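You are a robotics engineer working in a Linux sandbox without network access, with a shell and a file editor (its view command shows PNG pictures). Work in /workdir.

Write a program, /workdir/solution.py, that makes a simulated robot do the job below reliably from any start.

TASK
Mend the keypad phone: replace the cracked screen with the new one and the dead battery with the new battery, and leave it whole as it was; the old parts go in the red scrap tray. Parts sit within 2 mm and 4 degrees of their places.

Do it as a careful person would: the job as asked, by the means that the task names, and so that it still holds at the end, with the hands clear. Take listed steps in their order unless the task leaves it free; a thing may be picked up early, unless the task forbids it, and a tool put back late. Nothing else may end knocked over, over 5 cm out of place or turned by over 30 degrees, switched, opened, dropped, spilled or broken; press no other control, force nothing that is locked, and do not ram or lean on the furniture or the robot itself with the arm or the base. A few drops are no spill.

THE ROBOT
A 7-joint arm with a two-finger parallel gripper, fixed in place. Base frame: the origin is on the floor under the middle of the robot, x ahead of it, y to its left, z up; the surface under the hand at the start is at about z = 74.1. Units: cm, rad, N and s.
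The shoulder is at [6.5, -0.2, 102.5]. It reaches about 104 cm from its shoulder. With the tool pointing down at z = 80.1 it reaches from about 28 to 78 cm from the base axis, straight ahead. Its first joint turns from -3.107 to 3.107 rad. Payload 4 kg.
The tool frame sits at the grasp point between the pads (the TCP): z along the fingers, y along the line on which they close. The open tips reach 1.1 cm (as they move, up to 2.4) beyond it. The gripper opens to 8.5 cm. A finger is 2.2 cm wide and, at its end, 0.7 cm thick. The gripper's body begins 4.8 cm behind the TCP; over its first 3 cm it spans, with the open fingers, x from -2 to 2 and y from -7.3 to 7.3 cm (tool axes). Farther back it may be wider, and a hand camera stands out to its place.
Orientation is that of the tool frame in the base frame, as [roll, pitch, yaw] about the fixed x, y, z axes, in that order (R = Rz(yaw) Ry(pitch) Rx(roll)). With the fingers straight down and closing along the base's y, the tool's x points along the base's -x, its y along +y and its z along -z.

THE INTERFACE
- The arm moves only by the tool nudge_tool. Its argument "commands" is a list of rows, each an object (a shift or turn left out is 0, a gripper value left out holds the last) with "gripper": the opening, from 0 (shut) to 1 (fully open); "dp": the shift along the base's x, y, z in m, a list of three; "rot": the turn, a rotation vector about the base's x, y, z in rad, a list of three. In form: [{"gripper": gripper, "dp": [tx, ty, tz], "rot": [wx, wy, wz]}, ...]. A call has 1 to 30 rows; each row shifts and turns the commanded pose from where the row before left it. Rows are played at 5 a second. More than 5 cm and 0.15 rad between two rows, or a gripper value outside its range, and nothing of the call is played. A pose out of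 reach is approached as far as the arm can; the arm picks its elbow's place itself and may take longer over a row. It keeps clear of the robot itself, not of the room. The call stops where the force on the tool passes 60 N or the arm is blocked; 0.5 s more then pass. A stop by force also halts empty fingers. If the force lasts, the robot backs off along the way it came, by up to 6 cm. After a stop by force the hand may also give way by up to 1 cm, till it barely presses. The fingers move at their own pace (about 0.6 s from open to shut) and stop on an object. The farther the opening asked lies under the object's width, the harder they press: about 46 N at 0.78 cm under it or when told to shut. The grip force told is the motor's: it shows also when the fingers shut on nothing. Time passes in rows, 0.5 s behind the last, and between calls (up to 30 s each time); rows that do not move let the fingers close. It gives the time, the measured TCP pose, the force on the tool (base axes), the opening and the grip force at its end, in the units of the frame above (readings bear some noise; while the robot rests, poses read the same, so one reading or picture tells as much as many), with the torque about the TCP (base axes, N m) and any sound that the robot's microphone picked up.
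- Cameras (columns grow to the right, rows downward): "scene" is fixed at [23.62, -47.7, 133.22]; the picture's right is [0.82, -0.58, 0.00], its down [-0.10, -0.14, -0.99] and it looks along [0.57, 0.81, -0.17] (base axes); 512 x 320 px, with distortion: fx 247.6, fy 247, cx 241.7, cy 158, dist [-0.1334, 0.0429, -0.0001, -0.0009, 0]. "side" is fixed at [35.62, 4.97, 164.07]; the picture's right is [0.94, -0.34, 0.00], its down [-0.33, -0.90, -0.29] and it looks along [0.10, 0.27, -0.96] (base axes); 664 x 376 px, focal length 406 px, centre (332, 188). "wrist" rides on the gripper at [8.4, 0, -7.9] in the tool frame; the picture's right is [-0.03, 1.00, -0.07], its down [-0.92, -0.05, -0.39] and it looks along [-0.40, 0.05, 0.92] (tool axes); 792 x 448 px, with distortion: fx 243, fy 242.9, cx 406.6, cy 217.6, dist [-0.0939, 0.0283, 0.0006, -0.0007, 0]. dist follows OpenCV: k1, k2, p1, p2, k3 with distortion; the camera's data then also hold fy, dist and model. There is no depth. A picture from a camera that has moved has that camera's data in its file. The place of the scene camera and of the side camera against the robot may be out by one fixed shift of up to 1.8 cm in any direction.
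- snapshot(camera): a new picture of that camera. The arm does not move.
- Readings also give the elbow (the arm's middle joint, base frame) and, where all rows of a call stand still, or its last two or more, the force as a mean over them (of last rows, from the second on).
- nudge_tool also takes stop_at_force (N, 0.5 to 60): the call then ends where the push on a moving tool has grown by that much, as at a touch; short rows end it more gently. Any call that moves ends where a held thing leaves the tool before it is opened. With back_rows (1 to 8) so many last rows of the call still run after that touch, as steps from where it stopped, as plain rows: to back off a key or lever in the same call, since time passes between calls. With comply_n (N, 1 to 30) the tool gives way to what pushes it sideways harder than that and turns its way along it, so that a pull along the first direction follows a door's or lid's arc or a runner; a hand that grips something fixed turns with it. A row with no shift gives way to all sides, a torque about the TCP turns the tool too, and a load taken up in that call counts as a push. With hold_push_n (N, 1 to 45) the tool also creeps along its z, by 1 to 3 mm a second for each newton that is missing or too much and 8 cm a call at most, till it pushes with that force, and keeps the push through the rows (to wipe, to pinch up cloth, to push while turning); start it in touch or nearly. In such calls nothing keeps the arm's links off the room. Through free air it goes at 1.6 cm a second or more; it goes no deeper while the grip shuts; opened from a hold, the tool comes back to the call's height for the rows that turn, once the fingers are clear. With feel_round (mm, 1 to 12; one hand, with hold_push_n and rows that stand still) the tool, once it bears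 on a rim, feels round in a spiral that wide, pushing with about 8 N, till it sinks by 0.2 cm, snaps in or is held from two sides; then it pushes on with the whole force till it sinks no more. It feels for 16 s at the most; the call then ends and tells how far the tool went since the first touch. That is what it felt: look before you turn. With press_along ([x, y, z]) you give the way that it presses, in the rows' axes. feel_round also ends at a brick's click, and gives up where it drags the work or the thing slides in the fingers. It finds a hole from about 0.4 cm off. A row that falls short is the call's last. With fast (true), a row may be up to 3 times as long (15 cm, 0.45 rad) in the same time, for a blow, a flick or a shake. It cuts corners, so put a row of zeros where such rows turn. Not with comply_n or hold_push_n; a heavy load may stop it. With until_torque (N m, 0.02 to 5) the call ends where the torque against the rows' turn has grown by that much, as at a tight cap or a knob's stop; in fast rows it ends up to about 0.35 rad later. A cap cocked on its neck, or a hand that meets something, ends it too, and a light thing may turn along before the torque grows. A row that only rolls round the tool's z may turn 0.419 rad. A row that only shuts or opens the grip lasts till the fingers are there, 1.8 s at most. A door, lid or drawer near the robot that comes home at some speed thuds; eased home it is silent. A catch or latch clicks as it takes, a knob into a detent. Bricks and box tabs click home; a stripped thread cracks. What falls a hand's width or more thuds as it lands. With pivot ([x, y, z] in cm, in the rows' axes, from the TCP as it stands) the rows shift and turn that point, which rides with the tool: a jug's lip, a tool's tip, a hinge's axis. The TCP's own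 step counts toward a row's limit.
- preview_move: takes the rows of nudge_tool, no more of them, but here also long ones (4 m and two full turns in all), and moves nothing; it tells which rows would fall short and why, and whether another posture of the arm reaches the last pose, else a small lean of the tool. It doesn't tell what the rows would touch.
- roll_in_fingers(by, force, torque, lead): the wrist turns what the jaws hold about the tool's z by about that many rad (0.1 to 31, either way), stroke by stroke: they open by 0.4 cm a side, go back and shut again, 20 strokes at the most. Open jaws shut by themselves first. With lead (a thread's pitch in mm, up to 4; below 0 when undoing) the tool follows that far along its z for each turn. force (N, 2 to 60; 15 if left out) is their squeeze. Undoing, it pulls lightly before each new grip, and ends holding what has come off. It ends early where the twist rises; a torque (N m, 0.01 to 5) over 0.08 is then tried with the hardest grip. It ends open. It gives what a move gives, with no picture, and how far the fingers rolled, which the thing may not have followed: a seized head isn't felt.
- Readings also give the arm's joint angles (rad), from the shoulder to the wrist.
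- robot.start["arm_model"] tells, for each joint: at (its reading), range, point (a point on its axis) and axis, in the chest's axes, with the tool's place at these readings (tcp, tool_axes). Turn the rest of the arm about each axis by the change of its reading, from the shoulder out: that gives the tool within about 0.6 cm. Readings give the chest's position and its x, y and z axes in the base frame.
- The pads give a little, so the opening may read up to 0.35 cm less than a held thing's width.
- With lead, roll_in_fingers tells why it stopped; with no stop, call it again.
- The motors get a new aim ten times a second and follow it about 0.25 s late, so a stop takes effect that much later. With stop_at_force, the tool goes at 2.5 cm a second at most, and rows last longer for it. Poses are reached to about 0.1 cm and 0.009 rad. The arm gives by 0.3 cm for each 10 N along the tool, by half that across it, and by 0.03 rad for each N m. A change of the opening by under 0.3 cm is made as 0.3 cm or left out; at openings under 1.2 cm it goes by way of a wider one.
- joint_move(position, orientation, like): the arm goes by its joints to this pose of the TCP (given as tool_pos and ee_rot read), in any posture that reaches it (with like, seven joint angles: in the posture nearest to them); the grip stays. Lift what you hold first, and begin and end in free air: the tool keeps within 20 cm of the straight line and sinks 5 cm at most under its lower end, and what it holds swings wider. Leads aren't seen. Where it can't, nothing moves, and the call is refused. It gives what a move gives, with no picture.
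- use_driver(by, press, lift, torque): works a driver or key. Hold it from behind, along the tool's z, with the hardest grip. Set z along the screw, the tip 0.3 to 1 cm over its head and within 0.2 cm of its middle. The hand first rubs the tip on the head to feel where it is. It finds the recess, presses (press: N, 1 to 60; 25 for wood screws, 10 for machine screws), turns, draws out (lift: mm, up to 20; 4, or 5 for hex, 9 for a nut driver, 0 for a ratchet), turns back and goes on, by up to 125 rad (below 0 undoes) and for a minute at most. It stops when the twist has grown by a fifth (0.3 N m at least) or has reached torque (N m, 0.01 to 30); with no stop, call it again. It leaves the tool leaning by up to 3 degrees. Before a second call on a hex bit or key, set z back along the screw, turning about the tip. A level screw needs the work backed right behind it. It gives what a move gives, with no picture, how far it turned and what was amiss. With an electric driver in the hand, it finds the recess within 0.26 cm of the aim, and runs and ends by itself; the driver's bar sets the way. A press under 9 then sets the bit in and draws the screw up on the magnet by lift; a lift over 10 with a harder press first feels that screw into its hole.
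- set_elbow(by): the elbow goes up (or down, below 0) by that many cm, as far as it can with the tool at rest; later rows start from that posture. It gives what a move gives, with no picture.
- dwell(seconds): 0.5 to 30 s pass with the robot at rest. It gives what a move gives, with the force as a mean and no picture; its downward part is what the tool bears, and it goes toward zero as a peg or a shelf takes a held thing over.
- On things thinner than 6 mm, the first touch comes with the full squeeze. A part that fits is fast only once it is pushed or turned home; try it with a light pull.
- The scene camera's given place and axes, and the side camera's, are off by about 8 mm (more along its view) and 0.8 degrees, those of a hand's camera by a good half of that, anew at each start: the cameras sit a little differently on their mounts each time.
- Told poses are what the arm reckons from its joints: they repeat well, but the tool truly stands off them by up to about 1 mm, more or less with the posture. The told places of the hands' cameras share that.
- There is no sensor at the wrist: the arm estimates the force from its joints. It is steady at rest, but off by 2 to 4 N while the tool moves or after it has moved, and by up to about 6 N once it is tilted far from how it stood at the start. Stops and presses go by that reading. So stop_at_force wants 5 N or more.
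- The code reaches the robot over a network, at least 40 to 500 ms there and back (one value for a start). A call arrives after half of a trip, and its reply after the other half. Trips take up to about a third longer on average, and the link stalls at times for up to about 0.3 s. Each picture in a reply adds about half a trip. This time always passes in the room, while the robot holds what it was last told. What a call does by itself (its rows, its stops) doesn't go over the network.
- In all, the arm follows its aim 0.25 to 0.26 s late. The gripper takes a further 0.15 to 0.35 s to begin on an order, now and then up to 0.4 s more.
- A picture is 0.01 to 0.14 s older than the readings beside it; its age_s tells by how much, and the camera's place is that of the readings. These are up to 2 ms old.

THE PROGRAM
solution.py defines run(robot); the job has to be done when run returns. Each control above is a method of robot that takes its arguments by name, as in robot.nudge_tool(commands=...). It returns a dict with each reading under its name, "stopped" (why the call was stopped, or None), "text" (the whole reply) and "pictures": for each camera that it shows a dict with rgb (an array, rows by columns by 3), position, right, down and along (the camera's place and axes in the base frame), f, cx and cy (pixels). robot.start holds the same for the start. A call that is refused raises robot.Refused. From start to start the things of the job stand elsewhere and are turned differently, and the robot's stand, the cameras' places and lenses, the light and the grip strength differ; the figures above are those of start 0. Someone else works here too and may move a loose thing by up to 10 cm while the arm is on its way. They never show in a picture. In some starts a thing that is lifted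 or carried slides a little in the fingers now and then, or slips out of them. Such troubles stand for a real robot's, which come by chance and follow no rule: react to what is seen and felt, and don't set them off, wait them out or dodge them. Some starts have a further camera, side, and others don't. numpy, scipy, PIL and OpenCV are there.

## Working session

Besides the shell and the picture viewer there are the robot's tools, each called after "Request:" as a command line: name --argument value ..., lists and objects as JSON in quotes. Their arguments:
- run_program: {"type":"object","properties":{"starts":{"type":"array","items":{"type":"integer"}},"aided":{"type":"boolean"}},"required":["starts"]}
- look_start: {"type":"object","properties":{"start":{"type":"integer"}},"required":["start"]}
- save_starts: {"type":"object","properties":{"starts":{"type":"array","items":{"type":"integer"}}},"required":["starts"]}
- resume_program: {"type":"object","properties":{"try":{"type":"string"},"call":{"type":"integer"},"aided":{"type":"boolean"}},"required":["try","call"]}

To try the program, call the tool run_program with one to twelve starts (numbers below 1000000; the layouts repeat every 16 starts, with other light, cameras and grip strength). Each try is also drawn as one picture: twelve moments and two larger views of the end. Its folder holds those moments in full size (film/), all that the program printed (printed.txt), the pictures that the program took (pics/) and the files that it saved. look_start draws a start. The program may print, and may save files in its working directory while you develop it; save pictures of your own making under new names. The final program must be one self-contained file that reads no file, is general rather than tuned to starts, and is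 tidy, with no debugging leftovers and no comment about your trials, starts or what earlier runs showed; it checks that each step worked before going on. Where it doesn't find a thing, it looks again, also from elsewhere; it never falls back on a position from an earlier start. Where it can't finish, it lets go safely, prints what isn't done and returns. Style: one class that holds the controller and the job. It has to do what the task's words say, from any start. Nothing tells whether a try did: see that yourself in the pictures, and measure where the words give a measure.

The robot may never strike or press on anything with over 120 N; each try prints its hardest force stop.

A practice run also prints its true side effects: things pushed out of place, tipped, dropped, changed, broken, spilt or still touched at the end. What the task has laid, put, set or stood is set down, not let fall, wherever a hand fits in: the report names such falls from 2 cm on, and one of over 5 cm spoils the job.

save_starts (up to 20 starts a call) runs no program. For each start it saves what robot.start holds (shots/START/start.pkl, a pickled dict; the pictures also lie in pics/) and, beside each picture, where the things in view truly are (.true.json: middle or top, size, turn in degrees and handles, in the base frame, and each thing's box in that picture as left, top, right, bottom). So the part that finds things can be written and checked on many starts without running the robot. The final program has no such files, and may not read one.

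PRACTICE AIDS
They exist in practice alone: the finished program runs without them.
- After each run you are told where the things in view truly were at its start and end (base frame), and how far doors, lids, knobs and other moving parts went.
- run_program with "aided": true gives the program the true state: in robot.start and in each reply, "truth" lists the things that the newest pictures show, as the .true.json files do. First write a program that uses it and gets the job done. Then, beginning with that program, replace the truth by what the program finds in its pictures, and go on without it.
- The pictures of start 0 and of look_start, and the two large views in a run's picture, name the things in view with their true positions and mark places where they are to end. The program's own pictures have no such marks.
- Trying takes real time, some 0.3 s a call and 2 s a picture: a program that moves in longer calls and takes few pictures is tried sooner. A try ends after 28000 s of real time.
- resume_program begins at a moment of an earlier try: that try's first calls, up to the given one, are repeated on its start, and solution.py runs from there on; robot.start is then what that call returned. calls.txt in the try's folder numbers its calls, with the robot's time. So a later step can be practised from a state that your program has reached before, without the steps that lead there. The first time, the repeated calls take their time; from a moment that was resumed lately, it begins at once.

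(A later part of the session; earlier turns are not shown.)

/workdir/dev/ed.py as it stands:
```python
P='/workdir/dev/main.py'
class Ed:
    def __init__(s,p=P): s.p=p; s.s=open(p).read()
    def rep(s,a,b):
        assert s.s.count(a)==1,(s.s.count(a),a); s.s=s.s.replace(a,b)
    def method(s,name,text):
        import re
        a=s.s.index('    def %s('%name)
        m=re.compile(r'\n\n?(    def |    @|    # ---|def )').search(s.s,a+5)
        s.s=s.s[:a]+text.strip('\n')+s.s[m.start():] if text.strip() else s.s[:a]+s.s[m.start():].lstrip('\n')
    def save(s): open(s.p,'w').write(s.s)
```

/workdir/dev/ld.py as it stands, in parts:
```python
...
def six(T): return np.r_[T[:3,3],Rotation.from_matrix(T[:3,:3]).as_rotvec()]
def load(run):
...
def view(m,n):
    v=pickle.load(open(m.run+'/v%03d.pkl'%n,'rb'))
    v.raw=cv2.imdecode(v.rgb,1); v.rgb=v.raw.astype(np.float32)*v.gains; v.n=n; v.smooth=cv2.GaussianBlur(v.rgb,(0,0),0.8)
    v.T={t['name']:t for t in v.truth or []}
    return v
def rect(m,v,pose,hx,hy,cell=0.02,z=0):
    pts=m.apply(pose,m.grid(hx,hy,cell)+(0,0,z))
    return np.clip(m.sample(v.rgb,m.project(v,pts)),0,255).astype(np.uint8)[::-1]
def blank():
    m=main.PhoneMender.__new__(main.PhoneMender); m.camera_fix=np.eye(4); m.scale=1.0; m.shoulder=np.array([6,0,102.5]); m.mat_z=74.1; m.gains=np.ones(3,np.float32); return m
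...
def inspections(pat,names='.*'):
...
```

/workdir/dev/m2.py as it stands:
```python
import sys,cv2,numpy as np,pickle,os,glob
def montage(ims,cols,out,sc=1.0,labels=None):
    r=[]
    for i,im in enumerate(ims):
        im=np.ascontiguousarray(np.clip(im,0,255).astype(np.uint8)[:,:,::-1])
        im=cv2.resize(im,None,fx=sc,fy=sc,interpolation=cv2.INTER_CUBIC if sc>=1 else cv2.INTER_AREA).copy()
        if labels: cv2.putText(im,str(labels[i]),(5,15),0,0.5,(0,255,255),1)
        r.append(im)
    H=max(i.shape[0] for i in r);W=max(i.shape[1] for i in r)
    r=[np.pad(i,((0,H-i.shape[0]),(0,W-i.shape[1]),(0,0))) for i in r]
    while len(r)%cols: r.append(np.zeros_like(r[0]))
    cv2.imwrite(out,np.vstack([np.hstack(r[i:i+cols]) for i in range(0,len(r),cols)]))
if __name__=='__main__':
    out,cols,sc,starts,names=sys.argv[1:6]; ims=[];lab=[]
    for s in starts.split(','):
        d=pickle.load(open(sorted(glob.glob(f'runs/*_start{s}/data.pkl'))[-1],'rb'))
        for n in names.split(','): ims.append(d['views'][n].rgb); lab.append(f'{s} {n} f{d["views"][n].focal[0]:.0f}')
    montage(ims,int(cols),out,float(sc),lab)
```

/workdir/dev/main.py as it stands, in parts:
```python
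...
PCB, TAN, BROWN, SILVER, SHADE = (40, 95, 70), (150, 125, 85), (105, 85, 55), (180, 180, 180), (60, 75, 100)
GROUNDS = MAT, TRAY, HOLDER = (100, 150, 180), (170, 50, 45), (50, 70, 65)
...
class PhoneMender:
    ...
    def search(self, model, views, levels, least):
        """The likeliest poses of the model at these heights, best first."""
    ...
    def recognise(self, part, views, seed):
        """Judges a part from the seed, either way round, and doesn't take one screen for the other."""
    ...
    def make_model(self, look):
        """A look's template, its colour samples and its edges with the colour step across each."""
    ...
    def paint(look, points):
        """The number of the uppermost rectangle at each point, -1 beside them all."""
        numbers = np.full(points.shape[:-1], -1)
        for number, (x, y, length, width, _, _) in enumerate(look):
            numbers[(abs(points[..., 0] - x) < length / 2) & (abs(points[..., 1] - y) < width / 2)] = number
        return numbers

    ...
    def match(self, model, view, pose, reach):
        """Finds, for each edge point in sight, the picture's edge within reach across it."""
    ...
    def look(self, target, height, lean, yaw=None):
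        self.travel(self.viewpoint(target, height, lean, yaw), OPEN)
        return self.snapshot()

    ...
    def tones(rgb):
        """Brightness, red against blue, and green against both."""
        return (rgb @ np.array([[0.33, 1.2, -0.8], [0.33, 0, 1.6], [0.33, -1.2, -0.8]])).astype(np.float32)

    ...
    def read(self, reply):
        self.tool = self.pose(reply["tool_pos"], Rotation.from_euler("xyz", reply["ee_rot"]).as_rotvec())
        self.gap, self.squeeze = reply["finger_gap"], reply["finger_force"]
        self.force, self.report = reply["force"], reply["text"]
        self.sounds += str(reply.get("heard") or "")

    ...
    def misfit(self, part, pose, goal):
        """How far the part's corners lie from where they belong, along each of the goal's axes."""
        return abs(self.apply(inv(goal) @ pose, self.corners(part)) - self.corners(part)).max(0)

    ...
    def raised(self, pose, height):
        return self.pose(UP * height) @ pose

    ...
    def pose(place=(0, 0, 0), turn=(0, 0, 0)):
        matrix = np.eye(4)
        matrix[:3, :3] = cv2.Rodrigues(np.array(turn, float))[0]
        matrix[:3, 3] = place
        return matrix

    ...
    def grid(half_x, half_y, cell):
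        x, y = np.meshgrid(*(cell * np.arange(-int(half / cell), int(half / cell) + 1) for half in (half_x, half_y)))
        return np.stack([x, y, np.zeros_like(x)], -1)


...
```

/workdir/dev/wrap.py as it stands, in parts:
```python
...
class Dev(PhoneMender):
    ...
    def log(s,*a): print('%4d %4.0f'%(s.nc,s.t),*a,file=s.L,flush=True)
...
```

Request:
run_program --starts '[172,173,174,175,176,177,178,179,180,181,182,183]' --aided true

```text
start 172: the program ran to its end; ended at 611 s after 568 calls; force stops 0; side effects: none; picture: runs/051_start172/film.png
truly, at the start (base frame, cm): new battery middle [63.9, 46.6, 74.7], turned -52.0 degrees; new screen middle [59.0, 52.9, 74.5], turned -52.0 degrees; keypad middle [41.9, 49.5, 78.1], turned -31.0 degrees; front cover middle [43.3, 51.9, 77.5], turned -31.0 degrees; cracked screen middle [44.5, 53.9, 77.9], turned -31.0 degrees; scrap tray top [17.6, 59.6, 73.6], turned -31.0 degrees
truly, at the end (base frame, cm): new battery middle [42.8, 51.2, 77.0], turned -31.0 degrees; new screen middle [44.5, 54.0, 77.9], turned -31.0 degrees; keypad middle [41.9, 49.5, 78.1], turned -31.0 degrees; front cover middle [43.3, 51.9, 77.5], turned -31.0 degrees; cracked screen middle [20.0, 58.2, 73.9], turned -31.0 degrees; dead battery middle [15.3, 61.2, 74.1], turned -31.0 degrees; scrap tray top [17.6, 59.6, 73.6], turned -31.0 degrees; red scrap tray middle [17.6, 59.6, 74.5], turned -31.0 degrees; parts rest middle [29.5, 67.9, 73.8], turned -30.0 degrees
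The phone is mended and the old parts are in the scrap tray.
cpu 56 picks 8

start 173: the program ran to its end; ended at 578 s after 559 calls; force stops 0; side effects: none; picture: runs/051_start173/film.png
truly, at the start (base frame, cm): new battery middle [58.1, 10.4, 74.0], turned -63.0 degrees; new screen middle [54.0, 17.6, 73.3], turned -61.0 degrees; keypad middle [41.4, 39.6, 78.0], turned -51.0 degrees; front cover middle [43.7, 41.4, 77.4], turned -51.0 degrees; cracked screen middle [45.6, 43.0, 77.8], turned -51.0 degrees; scrap tray top [26.9, 54.9, 73.4], turned -23.0 degrees; spares rest middle [53.2, 8.3, 73.5], turned -44.0 degrees
truly, at the end (base frame, cm): 
The phone is mended and the old parts are in the scrap tray.
cpu 51 picks 8 BAD microphone [-13.3   5.9   2.5] 0.0 0|BAD new screen [ 15.9 -19.   -4.5] 5.0 0|BAD new battery [ 18.9 -15.2   3. ] -27.0 0

start 174: the program ran to its end; ended at 589 s after 559 calls; force stops 0; side effects: none; picture: runs/051_start174/film.png
truly, at the start (base frame, cm): new battery middle [63.6, 24.0, 74.0], turned -11.0 degrees; new screen middle [55.7, 24.6, 74.4], turned -6.0 degrees; keypad middle [39.2, 41.6, 78.4], turned -46.0 degrees; front cover middle [41.1, 43.4, 77.8], turned -46.0 degrees; cracked screen middle [42.6, 44.9, 78.1], turned -46.0 degrees; scrap tray top [20.0, 63.7, 74.0], turned -55.0 degrees; red scrap tray middle [20.0, 63.7, 74.9], turned -55.0 degrees; parts rest middle [41.8, 63.0, 74.1], turned -75.0 degrees
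truly, at the end (base frame, cm): new battery middle [40.5, 42.9, 77.3], turned -46.0 degrees; new screen middle [42.7, 44.9, 78.1], turned -46.0 degrees; keypad middle [39.3, 41.6, 78.4], turned -46.0 degrees; front cover middle [41.1, 43.4, 77.8], turned -46.0 degrees; cracked screen middle [21.6, 61.4, 74.2], turned -55.0 degrees; dead battery middle [18.5, 66.0, 74.4], turned -55.0 degrees; scrap tray top [20.1, 63.6, 74.0], turned -55.0 degrees; red scrap tray middle [20.1, 63.6, 74.9], turned -55.0 degrees; parts rest middle [41.8, 63.0, 74.1], turned -75.0 degrees
The phone is mended and the old parts are in the scrap tray.
cpu 52 picks 8 unsettled@338 [-0.09 -0.06 -0.08] 1

start 175: the program ran to its end; ended at 661 s after 559 calls; force stops 0; side effects: none; picture: runs/051_start175/film.png
truly, at the start (base frame, cm): new battery middle [78.0, 15.3, 74.1], turned -25.0 degrees; new screen middle [71.5, 18.5, 73.3], turned -26.0 degrees; keypad middle [50.0, 29.3, 77.9], turned -53.0 degrees; front cover middle [52.2, 31.0, 77.3], turned -53.0 degrees; cracked screen middle [54.0, 32.3, 77.7], turned -53.0 degrees; scrap tray top [38.7, 40.4, 73.4], turned -1.0 degrees; red scrap tray middle [38.7, 40.4, 74.2], turned -1.0 degrees
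truly, at the end (base frame, cm): 
The phone is mended and the old parts are in the scrap tray.
cpu 58 picks 8 unsettled@509 [-0.11 -0.08  0.03] 0

start 176: the program ran to its end; ended at 718 s after 607 calls; force stops 0; side effects: none; picture: runs/051_start176/film.png
truly, at the start (base frame, cm): new battery middle [53.8, 16.5, 75.3], turned -67.0 degrees; new screen middle [50.8, 23.7, 75.0], turned -68.0 degrees; keypad middle [41.6, 35.1, 78.9], turned -44.0 degrees; front cover middle [43.4, 37.0, 78.4], turned -44.0 degrees; cracked screen middle [44.9, 38.6, 78.7], turned -44.0 degrees; scrap tray top [26.5, 48.9, 74.5], turned 3.0 degrees; red scrap tray middle [26.5, 48.9, 75.3], turned 3.0 degrees
truly, at the end (base frame, cm): new battery middle [42.9, 36.5, 77.9], turned -44.0 degrees; new screen middle [44.9, 38.6, 78.7], turned -44.0 degrees; keypad middle [41.5, 35.2, 78.9], turned -44.0 degrees; front cover middle [43.4, 37.0, 78.4], turned -44.0 degrees; cracked screen middle [23.7, 48.9, 74.7], turned 2.0 degrees; dead battery middle [29.3, 49.2, 74.9], turned 3.0 degrees; scrap tray top [26.5, 49.0, 74.5], turned 3.0 degrees; red scrap tray middle [26.5, 49.0, 75.3], turned 3.0 degrees; parts rest middle [36.6, 59.0, 74.6], turned -40.0 degrees; spares rest middle [54.9, 21.1, 74.6], turned -70.0 degrees
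The phone is mended and the old parts are in the scrap tray.
cpu 58 picks 9 DROP@439

start 177: the program ran to its end; ended at 781 s after 597 calls; force stops 0; side effects: none; picture: runs/051_start177/film.png
truly, at the start (base frame, cm): new battery middle [61.7, 34.1, 75.1], turned -27.0 degrees; new screen middle [55.0, 37.4, 75.0], turned -25.0 degrees; keypad middle [51.6, 47.4, 79.0], turned -49.0 degrees; front cover middle [53.6, 49.2, 78.4], turned -49.0 degrees; cracked screen middle [55.3, 50.6, 78.8], turned -49.0 degrees; scrap tray top [38.7, 58.0, 74.5], turned -78.0 degrees
truly, at the end (base frame, cm): new battery middle [53.1, 48.6, 77.9], turned -49.0 degrees; new screen middle [55.3, 50.7, 78.8], turned -48.0 degrees; keypad middle [51.7, 47.4, 79.0], turned -48.0 degrees; front cover middle [53.6, 49.2, 78.4], turned -49.0 degrees; cracked screen middle [38.2, 60.8, 74.8], turned 12.0 degrees; dead battery middle [39.4, 55.2, 74.9], turned 11.0 degrees; scrap tray top [38.7, 58.0, 74.5], turned -78.0 degrees; red scrap tray middle [38.7, 58.0, 75.4], turned -78.0 degrees; parts rest middle [51.7, 71.3, 74.6], turned -24.0 degrees; spares rest middle [59.1, 30.4, 74.7], turned -52.0 degrees
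The phone is mended and the old parts are in the scrap tray.
cpu 58 picks 9 DROP@343|carry failed board

start 178: the program ran to its end; ended at 705 s after 553 calls; force stops 0; side effects: none; picture: runs/051_start178/film.png
truly, at the start (base frame, cm): new battery middle [65.1, 41.0, 74.1], turned -55.0 degrees; new screen middle [61.0, 47.1, 74.8], turned -56.0 degrees; keypad middle [42.3, 51.3, 78.7], turned -44.0 degrees; front cover middle [44.3, 53.4, 78.1], turned -44.0 degrees; cracked screen middle [46.0, 55.1, 78.4], turned -44.0 degrees; scrap tray top [16.1, 66.2, 74.1], turned -34.0 degrees
truly, at the end (base frame, cm): new battery middle [43.8, 52.8, 77.5], turned -44.0 degrees; new screen middle [46.0, 55.2, 78.4], turned -43.0 degrees; keypad middle [42.4, 51.3, 78.7], turned -44.0 degrees; front cover middle [44.3, 53.4, 78.1], turned -44.0 degrees; cracked screen middle [18.6, 64.6, 74.4], turned -34.0 degrees; dead battery middle [13.5, 68.2, 74.5], turned -34.0 degrees; scrap tray top [16.1, 66.2, 74.1], turned -34.0 degrees; red scrap tray middle [16.1, 66.2, 75.0], turned -34.0 degrees; parts rest middle [33.6, 73.1, 74.2], turned -26.0 degrees
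The phone is mended and the old parts are in the scrap tray.
cpu 52 picks 8

start 179: the program ran to its end; ended at 692 s after 631 calls; force stops 0; side effects: none; picture: runs/051_start179/film.png
truly, at the start (base frame, cm): new battery middle [74.6, 19.9, 74.5], turned -57.0 degrees; new screen middle [70.3, 26.6, 73.3], turned -58.0 degrees; keypad middle [50.2, 41.2, 77.9], turned -54.0 degrees; front cover middle [52.2, 42.7, 77.3], turned -54.0 degrees; cracked screen middle [53.9, 44.0, 77.7], turned -54.0 degrees; scrap tray top [27.9, 60.9, 73.5], turned -51.0 degrees
truly, at the end (base frame, cm): new battery middle [51.7, 42.3, 76.9], turned -54.0 degrees; new screen middle [54.0, 44.0, 77.7], turned -54.0 degrees; keypad middle [50.2, 41.3, 77.9], turned -54.0 degrees; front cover middle [52.2, 42.7, 77.3], turned -54.0 degrees; cracked screen middle [26.0, 63.4, 73.7], turned -52.0 degrees; dead battery middle [29.7, 58.6, 73.9], turned -52.0 degrees; scrap tray top [27.9, 60.9, 73.5], turned -51.0 degrees; red scrap tray middle [27.9, 60.9, 74.4], turned -51.0 degrees; parts rest middle [51.5, 61.9, 73.7], turned -62.0 degrees
The phone is mended and the old parts are in the scrap tray.
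cpu 62 picks 10 DROP@292|carry failed new battery|unsettled@359 [ 0.02  0.09 -0.09] 1

start 180: the program ran to its end; ended at 715 s after 656 calls; force stops 0; side effects: none; picture: runs/051_start180/film.png
truly, at the start (base frame, cm): new battery middle [62.1, 7.0, 75.4], turned -56.0 degrees; new screen middle [57.9, 13.2, 76.1], turned -58.0 degrees; keypad middle [45.9, 28.4, 79.7], turned -56.0 degrees; front cover middle [48.1, 29.8, 79.2], turned -56.0 degrees; cracked screen middle [49.8, 31.0, 79.5], turned -56.0 degrees; scrap tray top [25.6, 45.4, 75.4], turned -71.0 degrees; red scrap tray middle [25.6, 45.4, 76.1], turned -71.0 degrees
truly, at the end (base frame, cm): new battery middle [47.4, 29.4, 78.7], turned -56.0 degrees; new screen middle [49.8, 31.0, 79.5], turned -56.0 degrees; keypad middle [46.0, 28.4, 79.7], turned -56.0 degrees; front cover middle [48.1, 29.8, 79.2], turned -56.0 degrees; cracked screen middle [24.7, 48.1, 75.6], turned 19.0 degrees; dead battery middle [26.5, 42.7, 75.7], turned 19.0 degrees; scrap tray top [25.6, 45.4, 75.4], turned -71.0 degrees; red scrap tray middle [25.6, 45.4, 76.1], turned -71.0 degrees; parts rest middle [41.2, 48.5, 77.0], turned -82.0 degrees
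The phone is mended and the old parts are in the scrap tray.
cpu 82 picks 9 DROP@130|carry failed cracked screen|pecks new battery 8

start 181: the program ran to its end; ended at 580 s after 558 calls; force stops 0; side effects: none; picture: runs/051_start181/film.png
truly, at the start (base frame, cm): new battery middle [62.3, 20.6, 75.3], turned -35.0 degrees; new screen middle [55.8, 25.0, 74.3], turned -34.0 degrees; keypad middle [42.7, 39.7, 79.0], turned -45.0 degrees; front cover middle [44.8, 41.7, 78.4], turned -45.0 degrees; cracked screen middle [46.5, 43.4, 78.8], turned -45.0 degrees; scrap tray top [27.9, 54.6, 74.5], turned -61.0 degrees; spares rest middle [62.6, 25.0, 74.6], turned -60.0 degrees
truly, at the end (base frame, cm): new battery middle [44.2, 41.1, 77.9], turned -45.0 degrees; new screen middle [46.5, 43.5, 78.8], turned -44.0 degrees; keypad middle [42.8, 39.7, 79.0], turned -45.0 degrees; front cover middle [44.8, 41.7, 78.4], turned -45.0 degrees; cracked screen middle [26.4, 57.2, 74.7], turned -61.0 degrees; dead battery middle [29.4, 52.0, 74.9], turned -61.0 degrees; scrap tray top [27.9, 54.6, 74.5], turned -61.0 degrees; red scrap tray middle [27.9, 54.6, 75.4], turned -61.0 degrees; parts rest middle [36.5, 63.8, 74.6], turned -43.0 degrees; leaflet middle [59.0, 62.5, 86.9], turned -49.0 degrees
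The phone is mended and the old parts are in the scrap tray.
cpu 52 picks 8 unsettled@68 [-0.07  0.08  0.07] 2|unsettled@187 [-0.12 -0.02 -0.05] 2|unsettled@515 [-0.04 -0.07 -0.11] 1

start 182: the program ran to its end; ended at 618 s after 558 calls; force stops 0; side effects: none; picture: runs/051_start182/film.png
truly, at the start (base frame, cm): new battery middle [57.6, 13.3, 75.3], turned -86.0 degrees; new screen middle [56.9, 21.3, 76.1], turned -86.0 degrees; keypad middle [45.9, 41.3, 79.7], turned -48.0 degrees; front cover middle [47.9, 43.1, 79.2], turned -48.0 degrees; cracked screen middle [49.5, 44.6, 79.5], turned -48.0 degrees; scrap tray top [32.5, 51.7, 75.3], turned -25.0 degrees; red scrap tray middle [32.5, 51.7, 76.2], turned -25.0 degrees
truly, at the end (base frame, cm): new battery middle [47.3, 42.6, 78.7], turned -48.0 degrees; new screen middle [49.5, 44.5, 79.5], turned -48.0 degrees; keypad middle [45.9, 41.3, 79.7], turned -48.0 degrees; front cover middle [47.9, 43.1, 79.2], turned -47.0 degrees; cracked screen middle [35.2, 50.4, 75.5], turned -25.0 degrees; dead battery middle [29.8, 53.0, 75.7], turned -25.0 degrees; scrap tray top [32.5, 51.7, 75.3], turned -25.0 degrees; red scrap tray middle [32.5, 51.7, 76.2], turned -25.0 degrees; parts rest middle [42.5, 63.9, 75.4], turned -48.0 degrees; spares rest middle [59.2, 19.0, 75.4], turned -34.0 degrees
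The phone is mended and the old parts are in the scrap tray.
cpu 58 picks 8

start 183: the program ran to its end; ended at 730 s after 588 calls; force stops 0; side effects: none; picture: runs/051_start183/film.png
truly, at the start (base frame, cm): new battery middle [64.5, 14.7, 73.6], turned -60.0 degrees; new screen middle [60.7, 21.5, 73.4], turned -60.0 degrees; keypad middle [51.5, 39.4, 78.0], turned -48.0 degrees; front cover middle [53.4, 41.2, 77.5], turned -48.0 degrees; cracked screen middle [55.0, 42.7, 77.8], turned -48.0 degrees; scrap tray top [33.5, 60.7, 73.6], turned -47.0 degrees; spares rest middle [57.4, 15.0, 73.7], turned -46.0 degrees
truly, at the end (base frame, cm): new battery middle [52.8, 40.7, 77.0], turned -47.0 degrees; new screen middle [55.0, 42.6, 77.8], turned -48.0 degrees; keypad middle [51.5, 39.4, 78.0], turned -47.0 degrees; front cover middle [53.4, 41.2, 77.5], turned -48.0 degrees; cracked screen middle [35.7, 58.4, 73.8], turned -47.0 degrees; dead battery middle [31.6, 62.7, 74.0], turned -47.0 degrees; scrap tray top [33.7, 60.3, 73.6], turned -47.0 degrees; red scrap tray middle [33.7, 60.3, 74.5], turned -47.0 degrees; parts rest middle [44.4, 66.2, 73.7], turned -55.0 degrees; leaflet middle [68.3, 63.8, 86.0], turned -45.0 degrees
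The phone is mended and the old parts are in the scrap tray.
cpu 55 picks 9 pick failed earpiece|unsettled@541 [-0.09 -0.06 -0.08] 4
```

```bash
cd /workdir/dev; rm -rf ../runs/*/pics; echo ---180; sed -n 9,30p ../runs/051_start180/log.txt | cut -c1-200; grep "new battery\|peck" ../runs/051_start180/log.txt | head -16| cut -c1-200; echo ---183; grep -n "earpiece\|set_down\|inspect board" ../runs/051_start183/log.txt | cut -c1-200; echo ---176; grep -B5 -A6 "DROP" ../runs/051_start176/log.txt | cut -c1-200
cat > t6.py <<'E'
from ld import *
m=load('051_start180'); last=None
for n in range(200):
    try: v=pickle.load(open(m.run+'/v%03d.pkl'%n,'rb'))
    except: break
    for t in v.truth or []:
        if t['name']=='parts rest' and t['centre']!=last: print(n,v.call,t); last=t['centre']
E
python t6.py
```

```text
---180
  91  104 inspect cover True views [14, 15, 16] first 0.78 best 0.78 out [ -9.882 -12.859  -3.52   -0.     -0.     -1.599] h 0.00 moved [-0.08 -0.03  0.03] true [ 0.04  0.05 -0.03] 0
 100  111 inspect cracked screen True views [17, 18, 19] first 0.95 best 0.95 seat [-0.008 -0.009 -0.018  0.     0.     0.001] h 4.33 moved [-0.01 -0.01 -0.02] true [0.   0.11 0.  ] 0
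 115  128 grasp cracked screen [0 0 0] cost 3.6 [ 0.   -0.    2.38 -0.   -0.   -0.  ]
 127  143 pick cracked screen True view 25 gap-w -0.03 ff 18.5 lag -0.02 [0.3, 0.6, 2.5]
 127  143 carry cracked screen to [-10.73  22.58  -3.01   0.     0.     1.31]
 130  147 EVENT DROP@130
 130  147 stopped in row 7: the held thing left the tool; the commanded pose is now the measured one [0.4, 1.1, 0.1] [-5.49 16.12  3.68] [0.876, 0.696, -0.12, 1.653, 0.108, 0.798, 0.323] 3.2
 130  147 EVENT carry failed cracked screen
 144  159 inspect cracked screen True views [26, 27, 28] first 0.01 best 0.95 out [-5.804 14.322 -4.347  0.     0.     0.626] h 0.00 moved [ 0.02 -2.54 -4.73] true [-0.01  0.06 -0.03] 0
 150  169 grasp cracked screen [0 0 0] cost 3.6 [ 0.    0.    2.38 -0.   -0.   -0.  ]
 158  180 pick cracked screen True view 31 gap-w -0.03 ff 18.9 lag 0.04 [1.1, 1.2, 4.0]
 158  180 carry cracked screen to [-9.26 28.2  -3.01  0.    0.    1.32]
 168  193 set_down cracked screen [ 0.05 -0.07 -0.06 -0.    0.   -0.  ] [-0.1, 1.0, 5.3]
 182  206 inspect cracked screen True views [32, 33, 34] first 0.94 best 0.94 out [-11.339  28.196  -3.993   0.      0.      1.312] h 0.35 moved [-0.04  0.02  0.01] true [-0.06  0.07 -0.07] 0
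 194  217 inspect cover True views [36, 37, 38] first 0.78 best 0.78 out [ -9.879 -12.853  -3.52   -0.     -0.     -1.599] h 0.00 moved [-0.01  0.    0.  ] true [ 0.03  0.06 -0.03] 0
 203  224 inspect board True views [39, 40, 41] first 0.75 best 0.75 seat [-0.041 -0.048 -0.02   0.     0.    -0.001] h 4.18 moved [-0.04 -0.05 -0.02] true [-0.06  0.07 -0.09] 0
 203  224 grasp board [0 0 0] cost 6.7 [ 1.79  0.    1.55  0.   -0.   -0.  ]
 216  244 pick board True view 42 gap-w -0.01 ff 38.7 lag 0.08 [-0.3, 0.6, 4.6]
 216  244 carry board to [-10.04 -18.45  -1.78  -0.    -0.    -1.6 ]
 221  251 held board view 43 first 0.76 [-0.1   0.07  0.    0.    0.02  0.  ] best 0.76 [-0.1   0.07  0.    0.    0.02  0.  ]
 228  258 set_down board [-0.01 -0.02 -0.02  0.    0.   -0.  ] [-0.5, 0.3, 2.6]
 242  270 inspect board True views [44, 45, 46] first 0.76 best 0.76 out [-10.037 -18.434  -2.586  -0.     -0.     -1.599] h 1.61 moved [-0.    0.02  0.01] true [ 0.02  0.14 -0.15] 0
 315  360 inspect new battery True views [60, 61, 62] first 0.93 best 0.93 out [ -0.382 -26.784  -3.407   0.      0.     -0.005] h 0.00 moved [ 0.03  0.04 -0.45] true [-0.04  0.09 -0.06] 0
 315  360 grasp new battery [0.  0.  1.5] cost 7.3 [ 1.5   0.    2.48  0.   -0.    0.  ]
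 328  373 pick new battery True view 63 gap-w -0.01 ff 18.5 lag -0.02 [-0.1, -0.1, 1.6]
 328  373 carry new battery to [-0.76  0.    0.    0.    0.    0.  ]
 333  381 held new battery view 64 first 0.76 [-0.01 -0.03  0.   -0.   -0.    0.  ] best 0.76 [-0.01 -0.03  0.   -0.   -0.    0.  ]
 340  388   peck [ 0.03 -0.04  0.16 -0.   -0.    0.  ] [-1.7, -0.4, 6.0]
 348  396   peck [ 0.11  0.01  0.19  0.    0.   -0.  ] [-1.2, 0.7, 6.3]
 356  404   peck [-0.14  0.    0.16  0.    0.   -0.  ] [-3.0, 0.1, 8.6]
 364  412   peck [ 0.11  0.12  0.15 -0.    0.   -0.  ] [-0.6, -0.6, 7.2]
 369  418   peck [ 0.05 -0.09  0.14  0.   -0.01  0.  ] [0.2, -0.2, 8.1]
 377  426   peck [ 0.37 -0.03  0.2  -0.   -0.01 -0.  ] [-0.3, 2.0, 8.6]
 385  434   peck [-0.27 -0.    0.19 -0.01  0.   -0.  ] [0.0, 0.8, 4.9]
 391  440   peck [ 0.03 -0.01  0.17  0.   -0.   -0.  ] [0.3, -0.3, 6.8]
 391  440 insert new battery
 391  440 EVENT pecks new battery 8
 405  452 inspect new battery True views [65, 66, 67] first 0.93 best 0.93 seat [ 0.01  -0.011 -0.047  0.     0.    -0.003] h 3.36 moved [-0.02  0.   -0.22] true [ 0.03  0.11 -0.  ] 0
---183
8:  76  105 set_down cover [ 0.12  0.02 -0.02 -0.   -0.    0.  ] [-0.2, 1.6, 8.5]
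14: 136  175 set_down cracked screen [ 0.11 -0.08  0.05 -0.    0.   -0.  ] [-1.4, 2.0, 5.3]
17: 171  213 inspect board True views [33, 34, 35] first 0.78 best 0.78 seat [-0.026 -0.009 -0.036  0.     0.    -0.002] h 4.20 moved [-0.03 -0.01 -0.04] true [-0.03  0.03 -0.19] 0
22: 196  245 set_down board [-0.01 -0.06  0.01  0.    0.    0.  ] [-0.3, 2.8, 3.9]
23: 210  260 inspect board True views [38, 39, 40] first 0.81 best 0.81 out [-1.184 13.054 -2.575  0.     0.    -0.006] h 1.66 moved [-0.01  0.08 -0.04] true [-0.01 -0.03 -0.23] 0
28: 245  304 set_down dead battery [ 0.07  0.02 -0.05  0.   -0.01 -0.  ] [0.1, 0.7, 6.9]
38: 327  416 inspect board True views [62, 63, 64] first 0.80 best 0.80 out [-1.172 13.06  -2.591  0.     0.    -0.006] h 1.64 moved [ 0.01  0.01 -0.02] true [-0.01 -0.02 -0.24] 0
45: 366  463 inspect board True views [67, 68, 69] first 0.78 best 0.78 seat [ 0.005  0.011 -0.024  0.     0.     0.003] h 4.21 moved [-0.05  0.04  0.02] true [-0.02  0.06 -0.17] 0
48: 384  480 inspect earpiece True views [73, 74, 75] first 0.83 best 0.83 seat [-0.005  0.036 -0.028  0.     0.     0.01 ] h 4.36 moved [-0.    0.04 -0.03] true [-0.02 -0.02 -0.11] 0
60: 462  587 inspect earpiece True views [91, 92, 93] first 0.85 best 0.85 seat [-0.041 -0.089 -0.011  0.     0.     0.038] h 4.38 moved [-0.04 -0.12  0.02] true [-0.06 -0.04 -0.09] 0
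61: 462  587 grasp earpiece [0 0 0] cost 1.0 [ 0.    0.    2.57  0.    0.   -0.  ]
62: 474  601 pick earpiece False view 94 gap-w 0.81 ff 0.0 lag 0.30 [-0.8, 3.3, 6.5]
63: 474  601 EVENT pick failed earpiece
64: 485  611 inspect earpiece True views [95, 96, 97] first 0.84 best 0.84 seat [-0.037 -0.083  0.02   0.     0.     0.009] h 4.41 moved [0.   0.01 0.03] true [-0.07 -0.03 -0.06] 0
---176
 416  517 inspect new screen True views [83, 84, 85] first 0.95 best 0.95 out [ -6.601 -14.668  -3.691  -0.071  -0.307  -0.405] h 0.71 moved [-0.03 -0.18  0.3 ] true [ 0.04 -0.09 -0.04] 17
 416  517 grasp new screen [ 0.  -0.1  0. ] cost 5.6 [ 0.03 -0.    2.46  0.    0.1   0.  ]
 429  532 pick new screen True view 86 gap-w -0.03 ff 17.2 lag 0.07 [-1.5, -0.4, 1.8]
 429  532 carry new screen to [ 2.19  0.01  0.98  0.    0.   -0.  ]
 434  539 held new screen view 87 first 0.85 [-0.   -0.    0.   -0.    0.02  0.  ] best 0.85 [-0.   -0.    0.   -0.    0.02  0.  ]
 439  544 EVENT DROP@439
 439  544 stopped in row 1: the held thing left the tool; the commanded pose is now the measured one [0.6, 0.0, -0.1] [ 2.14 -0.04  4.18] [1.045, 0.895, 0.52, 1.325, -0.431, 1.134, 0.328] 3.4
 440  546   peck [ 0.13 -0.01  0.14 -0.    0.    0.  ] [-1.9, 0.4, 6.5]
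 440  546 insert new screen
 453  559 inspect new screen True views [88, 89, 90] first 0.95 best 0.95 seat [-0.07  -0.021 -0.003  0.     0.    -0.002] h 4.39 moved [-0.16 -0.02 -0.14] true [ 0.08 -0.06 -0.04] 0
 453  559 inspect new screen True views [88, 89, 90] first 0.95 best 0.95 seat [-0.07  -0.021 -0.003  0.     0.    -0.002] h 4.39 moved [ 0. -0.  0.] true [ 0.08 -0.06 -0.04] 0
 462  567 inspect keypad True views [91, 92, 93] first 0.90 best 0.90 seat [-0.038  0.063 -0.027  0.     0.    -0.003] h 4.37 moved [ 0.   -0.   -0.01] true [ 0.04 -0.07 -0.27] 0
0 5 {'name': 'parts rest', 'centre': [41.2, 48.5, 77.0], 'size': [19.7, 3.9, 1.0], 'yaw': -82.0, 'tilt': 90, 'foot_top_z': [75.0, 78.9]}
```

```bash
cd /workdir/dev; cat > t6.py <<'E'
from ld import *
from collections import Counter
seen={}
for r in sorted(glob.glob('/workdir/runs/0[1-5]*')):
    s=r.split('start')[-1]
    if s in seen or not glob.glob(r+'/v010.pkl'): continue
    d={}
    for n in (0,6,7,8,9):
        v=pickle.load(open(r+'/v%03d.pkl'%n,'rb'))
        for t in v.truth or []: d.setdefault(t['name'],t)
    seen[s]=d
print(len(seen))
for name in ('parts rest','spares rest','new screen','new battery','red scrap tray'):
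    print(name,Counter(10*(d[name].get('tilt',0)//10) for d in seen.values() if name in d),[s for s,d in seen.items() if name in d and d[name].get('tilt',0)>40])
m=blank()
E={n:[] for n in main.RIDERS}
for r in sorted(glob.glob('/workdir/runs/0[345]?_start1??')):
    try: m=load(r.split('/')[-1])
    except: continue
    L=open(r+'/log.txt').read().split('insert board')[-1].split('\n'); P={}
    for l in L:
        g=re.search(r'inspect (.*?) True.* seat \[(.*?)\]',l)
        if g and g[1] not in P: x=np.array(g[2].split(),float); P[g[1]]=m.parts[g[1]].seat@m.pose(x[:3],x[3:])
    if 'earpiece' not in P: continue
    fr=m.raised(P['board'],m.phone[2,3]-P['board'][2,3])
    for n in E: E[n].append(m.misfit(m.parts[n],P[n],fr@m.parts[n].place))
for n in E: a=np.array(E[n]); print(n,len(a),a.mean(0),np.sort(a,0)[-3:].T.round(3).tolist())
E
python t6.py
```

```text
105
parts rest Counter({0: 80, 90: 7}) ['52', '100', '116', '132', '148', '164', '180']
spares rest Counter({0: 105}) []
new screen Counter({0: 71, 10: 34}) []
new battery Counter({0: 58, 10: 41, 20: 6}) []
red scrap tray Counter({0: 92}) []
keypad 86 [0.027 0.025 0.025] [[0.061, 0.066, 0.071], [0.069, 0.07, 0.073], [0.06, 0.071, 0.083]]
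microphone 86 [0.038 0.025 0.031] [[0.103, 0.125, 0.155], [0.056, 0.058, 0.058], [0.089, 0.089, 0.107]]
earpiece 86 [0.032 0.04  0.033] [[0.052, 0.061, 0.865], [0.059, 0.108, 1.716], [0.088, 0.115, 0.141]]
```

```bash
cd /workdir; for r in runs/05[01]_*; do echo $r $(grep "inspect microphone" $r/log.txt | sed 's/.*best \(....\) seat \[\(.*\)\] h.*/\1 [\2]/'); done; grep "inspect microphone" runs/0[34]?_start1??/log.txt | sed 's/runs.\(.*\).log.*views \(\[.*\]\) first.*best \(....\) seat \[\(.*\)\] h.*/\1 \2 \3 \4/' | awk '{a=$NF<0?-$NF:$NF; if (a>0.07) print}'
```

```text
runs/050_start155 0.96 [-0.061 -0.05 -0.02 0. 0. 0.014] 0.92 [-0.032 -0.06 0.054 0. 0. 0.058]
runs/050_start160 0.91 [0.001 0.045 0.038 0. 0. 0.013] 0.88 [ 0.006 0.057 0.028 0. 0. -0.094]
runs/050_start166 0.90 [ 0.019 -0.036 -0.003 0. 0. 0.024] 0.92 [ 0.029 -0.038 0.002 0. 0. -0.004]
runs/051_start172 0.93 [ 0.023 0.006 -0.015 0. 0. -0.014] 0.90 [ 0.023 -0.009 -0.016 0. 0. -0.001]
runs/051_start173 0.94 [ 0.023 0.006 0.074 0. 0. -0.033] 0.85 [-0.021 -0.002 0.044 0. 0. 0.077]
runs/051_start174 0.96 [-0.01 -0.045 -0.003 0. 0. -0.015] 0.94 [ 0.037 -0.044 0.047 0. 0. -0.022]
runs/051_start175 0.89 [-0.052 -0.017 -0.012 0. 0. -0.046] 0.89 [-0.061 -0.025 0.011 0. 0. -0.001]
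runs/051_start176 0.95 [-0.056 0.063 0.009 0. 0. 0.047] 0.86 [-0.095 0.049 -0.019 0. 0. 0.112] 0.94 [ 0.019 0.04 -0.023 0. 0. -0.035]
runs/051_start177 0.93 [ 0. 0.004 0.025 0. 0. -0.039] 0.91 [ 0.02 -0.027 0.027 0. 0. 0.018]
runs/051_start178 0.94 [ 0.006 -0.003 0.066 0. 0. 0.022] 0.84 [ 0.006 -0.022 0.024 0. 0. 0.019]
runs/051_start179 0.93 [ 0. -0.014 0.035 0. 0. 0.038] 0.94 [ 0.031 0.031 0.001 0. 0. -0.029]
runs/051_start180 0.93 [-0.018 -0.045 -0.001 0. 0. -0.035] 0.91 [ 0.015 -0.047 0.018 0. 0. 0.027]
runs/051_start181 0.90 [-0.019 0.005 -0.04 0. 0. -0.039] 0.86 [-0.017 0.008 0.003 0. 0. -0.044]
runs/051_start182 0.94 [ 0.007 -0.042 0.037 0. 0. 0.017] 0.93 [-0.018 -0.046 -0.037 0. 0. -0.011]
runs/051_start183 0.94 [-0.018 -0.022 -0.005 0. 0. -0.02 ] 0.92 [-0.041 -0.024 -0.008 0. 0. -0. ]
033_start103 [70, 71, 72] 0.88 -0.058  0.007 -0.03   0.     0.    -0.1  
033_start111 [74, 75, 76] 0.94 -0.072  0.028 -0.038  0.     0.    -0.147
035_start125 [70, 71, 72] 0.93 -0.031 -0.066 -0.022  0.     0.    -0.116
035_start128 [70, 71, 72] 0.93 0.068 0.01  0.107 0.    0.    0.074
037_start140 [70, 71, 72] 0.95 -0.028 -0.011 -0.046  0.     0.     0.075
037_start144 [70, 71, 72] 0.95 -0.062  0.015  0.026  0.     0.    -0.1  
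048_start157 [70, 71, 72] 0.92 -0.057 -0.053  0.039  0.     0.    -0.086
049_start168 [77, 78, 79] 0.90 -0.052 -0.007  0.046  0.     0.    -0.072
049_start170 [70, 71, 72] 0.93 -0.031 -0.018 -0.089  0.     0.    -0.071
```

```bash
cd /workdir/dev; cat > t7.py <<'E'
from ld import *
ims=[];lab=[]
for pat in ('051_start176','050_start160','033_start111','035_start125'):
    L=list(inspections(pat,'microphone')); r,m,part,ns,pose,k=L[1] if pat[1]=='5' else L[0]
    for n in ns:
        v=view(m,n); im=np.ascontiguousarray(rect(m,v,pose,1.0,1.1,0.008,0.48*m.scale))
        mt=m.match(part.model,v,pose,0.12)
        if mt:
            for p in mt.points*m.scale: cv2.circle(im,(int(im.shape[1]/2+p[0]/0.008),int(im.shape[0]/2-p[1]/0.008)),2,(0,255,0),-1)
        ims.append(im); lab.append(r[-3:]+' %d'%n)
montage(ims,6,'/workdir/tmp/a.png',1,lab)
E
python t7.py
```

```text
(no output)
```

View /workdir/tmp/a.png

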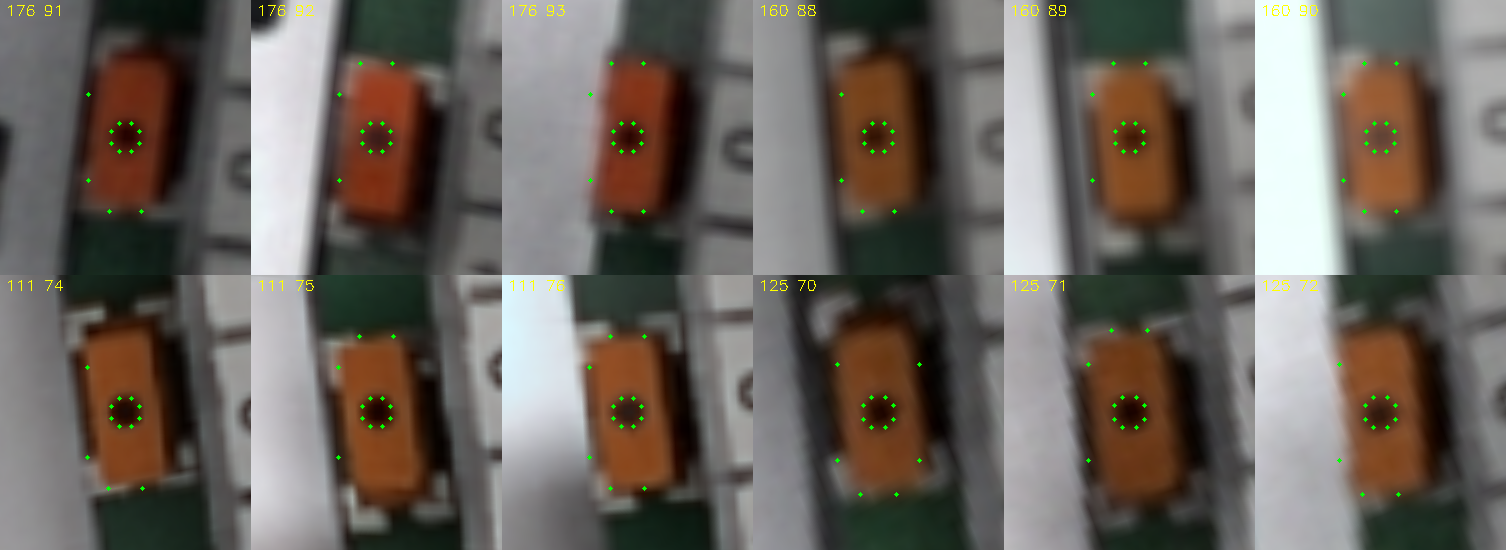

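```bash
cd /workdir/dev; cp main.py main_051.py; cat > e.py <<'E'
from ed import Ed
e=Ed()
e.method('make_model','''    def make_model(self, look):
        """A look's templates, its colour samples and its edges with the colour step across each."""
        size = np.array(look[0][2:5])
        colours = np.array([patch[5] or SHADE for patch in look] + [MAT], float)
        known = np.array([None not in patch for patch in look] + [False])
        edges = []
        for number, (x, y, length, width, z, _) in enumerate(look):
            for nx, ny, side in ((1, 0, width), (-1, 0, width), (0, 1, length), (0, -1, length)):
                count = 0 if z is None else max(2, round(side / min(0.35, size[0] / 3)))
                for along in (np.arange(count) - (count - 1) / 2) * 0.88 * side / max(count, 1):
                    point = (x + nx * length / 2 + ny * along, y + ny * width / 2 + nx * along, z)
                    edges.append((*point, nx, ny, 0, number))
        points, normals, owner = np.split(np.array(edges), (3, 6), axis=1)
        deep, inside, outside = (self.paint(look, points + offset * normals) for offset in (-0.2, -0.02, 0.02))
        # What lies beyond a rim is unknown, so any step counts there, unless a vivid colour ends at it.
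        rim = ~(known[inside] & known[outside])
        vague = rim & (np.ptp(colours[inside], axis=1) < 120)
        keep = (inside == owner[:, 0]) & (outside < inside) & ~(vague & (deep != inside))
        steps = np.where(rim[:, None], colours[inside].mean(1, keepdims=True), colours[outside]) - colours[inside]
        steps /= norm(steps, axis=1, keepdims=True) + 1e-9
        canvas = self.paint(look, self.grid(*((size[:2] * 3.4 + 3) // 1 / 6 + 0.01), 1 / 18))
        templates = [self.tones(np.where(canvas[..., None] < 0, ground, colours[canvas])) for ground in GROUNDS]
        face = self.grid(*(size[:2] / 2 - 0.1), 0.15).reshape(-1, 3)
        face = face[known[self.paint(look, face)]]
        face[:, 2] = [look[number][4] for number in self.paint(look, face)]
        return SimpleNamespace(
            size=size, points=points[keep], normals=normals[keep], rim=rim[keep], vague=vague[keep], steps=steps[keep],
            wall=np.where(known[inside], 1, -1)[keep], face=face, face_tones=self.tones(colours[self.paint(look, face)]),
            templates=[cv2.GaussianBlur(template, (0, 0), 2.5)[::3, ::3] for template in templates])
''')
e.rep('np.where(model.rim[use, None], norm','np.where(model.vague[use, None], norm')
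e.save()
E
python e.py; cat > t8.py <<'E'
from ld import *
import main_051
from multiprocessing import Pool
def f(r):
    out=[]
    for r,m,part,ns,pose,k in inspections(r.split('/')[-1],'microphone|earpiece'):
        vs=[view(m,n) for n in ns]; t=vs[-1].T.get(part.name); b=vs[-1].T.get('main board')
        s,p=m.recognise(part,vs,part.seat if '_start1' in r else pose)
        out.append((part.name,r,s,six(inv(part.seat)@pose),six(inv(part.seat)@p),t['tilt'] if t else None))
    return out
if __name__=='__main__':
    cv2.setNumThreads(1)
    A=sum(Pool(4).map(f,sorted(glob.glob('/workdir/runs/0[345]?_start*'))),[])
    for name in main.TINY:
        B=[a for a in A if a[0]==name and '_start1' in a[1] and abs(a[3][5])<1]
        print(name,len(B),'scores',np.sort([a[2] for a in B])[:4])
        for k in (3,4):
            X=np.array([a[k] for a in B]); print(' mean',X.mean(0),'std',X.std(0),'max',abs(X).max(0))
    for a in A:
        if '_start1' not in a[1]: print(a[0][:3],a[1],'%.2f'%a[2],*a[3:])
E
OMP_NUM_THREADS=1 timeout 550 python t8.py
```

```text
microphone 103 scores [0.844 0.857 0.877 0.891]
 mean [-0.015 -0.008  0.01   0.     0.    -0.006] std [0.031 0.031 0.037 0.    0.    0.04 ] max [0.095 0.076 0.107 0.    0.    0.147]
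 mean [-0.012 -0.009 -0.032  0.     0.    -0.001] std [0.03  0.031 0.038 0.    0.    0.012] max [0.083 0.078 0.122 0.    0.    0.082]
earpiece 103 scores [0.764 0.769 0.778 0.778]
 mean [-0.017 -0.002  0.005  0.     0.     0.001] std [0.026 0.036 0.041 0.    0.    0.009] max [0.087 0.089 0.141 0.    0.    0.038]
 mean [-0.016 -0.002  0.006  0.     0.     0.001] std [0.026 0.036 0.044 0.    0.    0.009] max [0.084 0.089 0.147 0.    0.    0.035]
mic 030_start65 0.88 [-0.257  1.234  0.026  0.     0.     0.142] [-0.263  1.216 -0.04   0.     0.     0.074] 12
mic 030_start65 0.98 [-0.107  0.    -0.055  0.     0.     0.052] [-0.104 -0.    -0.096  0.     0.     0.024] 0
ear 030_start65 0.87 [-0.04   0.013 -0.02   0.     0.     0.007] [-0.037  0.012 -0.014  0.     0.     0.004] 0
mic 031_start65 0.95 [0.024 0.297 0.008 0.    0.    0.328] [ 0.031  0.304 -0.001  0.     0.     0.292] 12
mic 031_start65 0.95 [0.012 0.27  0.016 0.    0.    0.278] [0.019 0.278 0.006 0.    0.    0.229] 12
mic 031_start65 0.95 [0.044 0.243 0.046 0.    0.    0.099] [0.043 0.251 0.026 0.    0.    0.116] 12
mic 032_start65 0.95 [0.027 0.284 0.046 0.    0.    0.329] [0.032 0.293 0.028 0.    0.    0.288] 12
mic 032_start65 0.95 [0.035 0.265 0.058 0.    0.    0.152] [0.034 0.274 0.03  0.    0.    0.141] 12
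mic 032_start65 0.96 [0.031 0.23  0.066 0.    0.    0.106] [0.031 0.243 0.032 0.    0.    0.101] 12
mic 032_start65 0.94 [0.076 0.209 0.04  0.    0.    0.081] [0.077 0.223 0.018 0.    0.    0.078] 12
mic 032_start65 0.96 [-0.014  0.047  0.006  0.     0.     0.014] [-0.017  0.061 -0.042  0.     0.    -0.009] 4
ear 032_start65 0.88 [-0.011  0.036 -0.067  0.     0.    -0.001] [-0.011  0.036 -0.068  0.     0.    -0.   ] 0
mic 043_start54 0.92 [-0.098 -0.47   0.162  0.     0.    -0.09 ] [-0.09  -0.488  0.143  0.     0.     0.063] 21
mic 044_start54 0.91 [-0.131 -0.462  0.176  0.     0.     0.101] [-0.136 -0.469  0.159  0.     0.     0.078] 21
mic 044_start54 0.94 [-0.078 -0.292  0.145  0.     0.    -0.028] [-0.073 -0.302  0.122  0.     0.    -0.011] 14
mic 044_start54 0.93 [-0.079 -0.282  0.1    0.     0.    -0.034] [-0.076 -0.292  0.076  0.     0.    -0.007] 14
mic 044_start54 0.94 [-0.126 -0.219  0.134  0.     0.    -0.07 ] [-0.119 -0.227  0.117  0.     0.    -0.046] 13
mic 044_start54 0.94 [-0.072 -0.195  0.138  0.     0.    -0.059] [-0.072 -0.205  0.11   0.     0.    -0.027] 13
mic 044_start54 0.94 [-0.061 -0.205  0.128  0.     0.    -0.024] [-0.058 -0.21   0.123  0.     0.    -0.006] 13
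mic 044_start54 0.92 [-0.078 -0.187  0.096  0.     0.    -0.031] [-0.075 -0.199  0.057  0.     0.     0.004] 12
mic 044_start54 0.94 [-0.088 -0.198  0.128  0.     0.    -0.028] [-0.085 -0.203  0.116  0.     0.    -0.002] 12
mic 045_start54 0.92 [-0.131 -0.457  0.167  0.     0.     0.104] [-0.137 -0.465  0.155  0.     0.     0.079] 21
mic 046_start54 0.89 [-0.125 -0.455  0.162  0.     0.     0.109] [-0.134 -0.462  0.144  0.     0.     0.082] 21
mic 046_start54 0.94 [-0.123 -0.076  0.112  0.     0.     0.014] [-0.117 -0.082  0.098  0.     0.     0.03 ] 11
ear 046_start54 0.95 [  5.162 -15.679  -4.405   0.      0.     -0.695] [  5.162 -15.679  -4.332   0.      0.     -0.696] 0
ear 046_start54 0.87 [-0.034 -0.03   0.     0.     0.    -0.01 ] [-0.035 -0.03   0.001  0.     0.    -0.005] 0
mic 047_start54 0.88 [-0.12  -0.453  0.16   0.     0.     0.113] [-0.127 -0.462  0.134  0.     0.     0.08 ] 21
mic 047_start54 0.95 [-0.12  -0.061  0.131  0.     0.     0.05 ] [-0.114 -0.066  0.115  0.     0.     0.065] 11
ear 047_start54 0.95 [  5.155 -15.679  -4.405   0.      0.     -0.692] [  5.155 -15.679  -4.353   0.      0.     -0.691] 0
ear 047_start54 0.86 [-0.049 -0.013  0.067  0.     0.    -0.006] [-0.055 -0.026  0.02   0.     0.    -0.003] 0
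```

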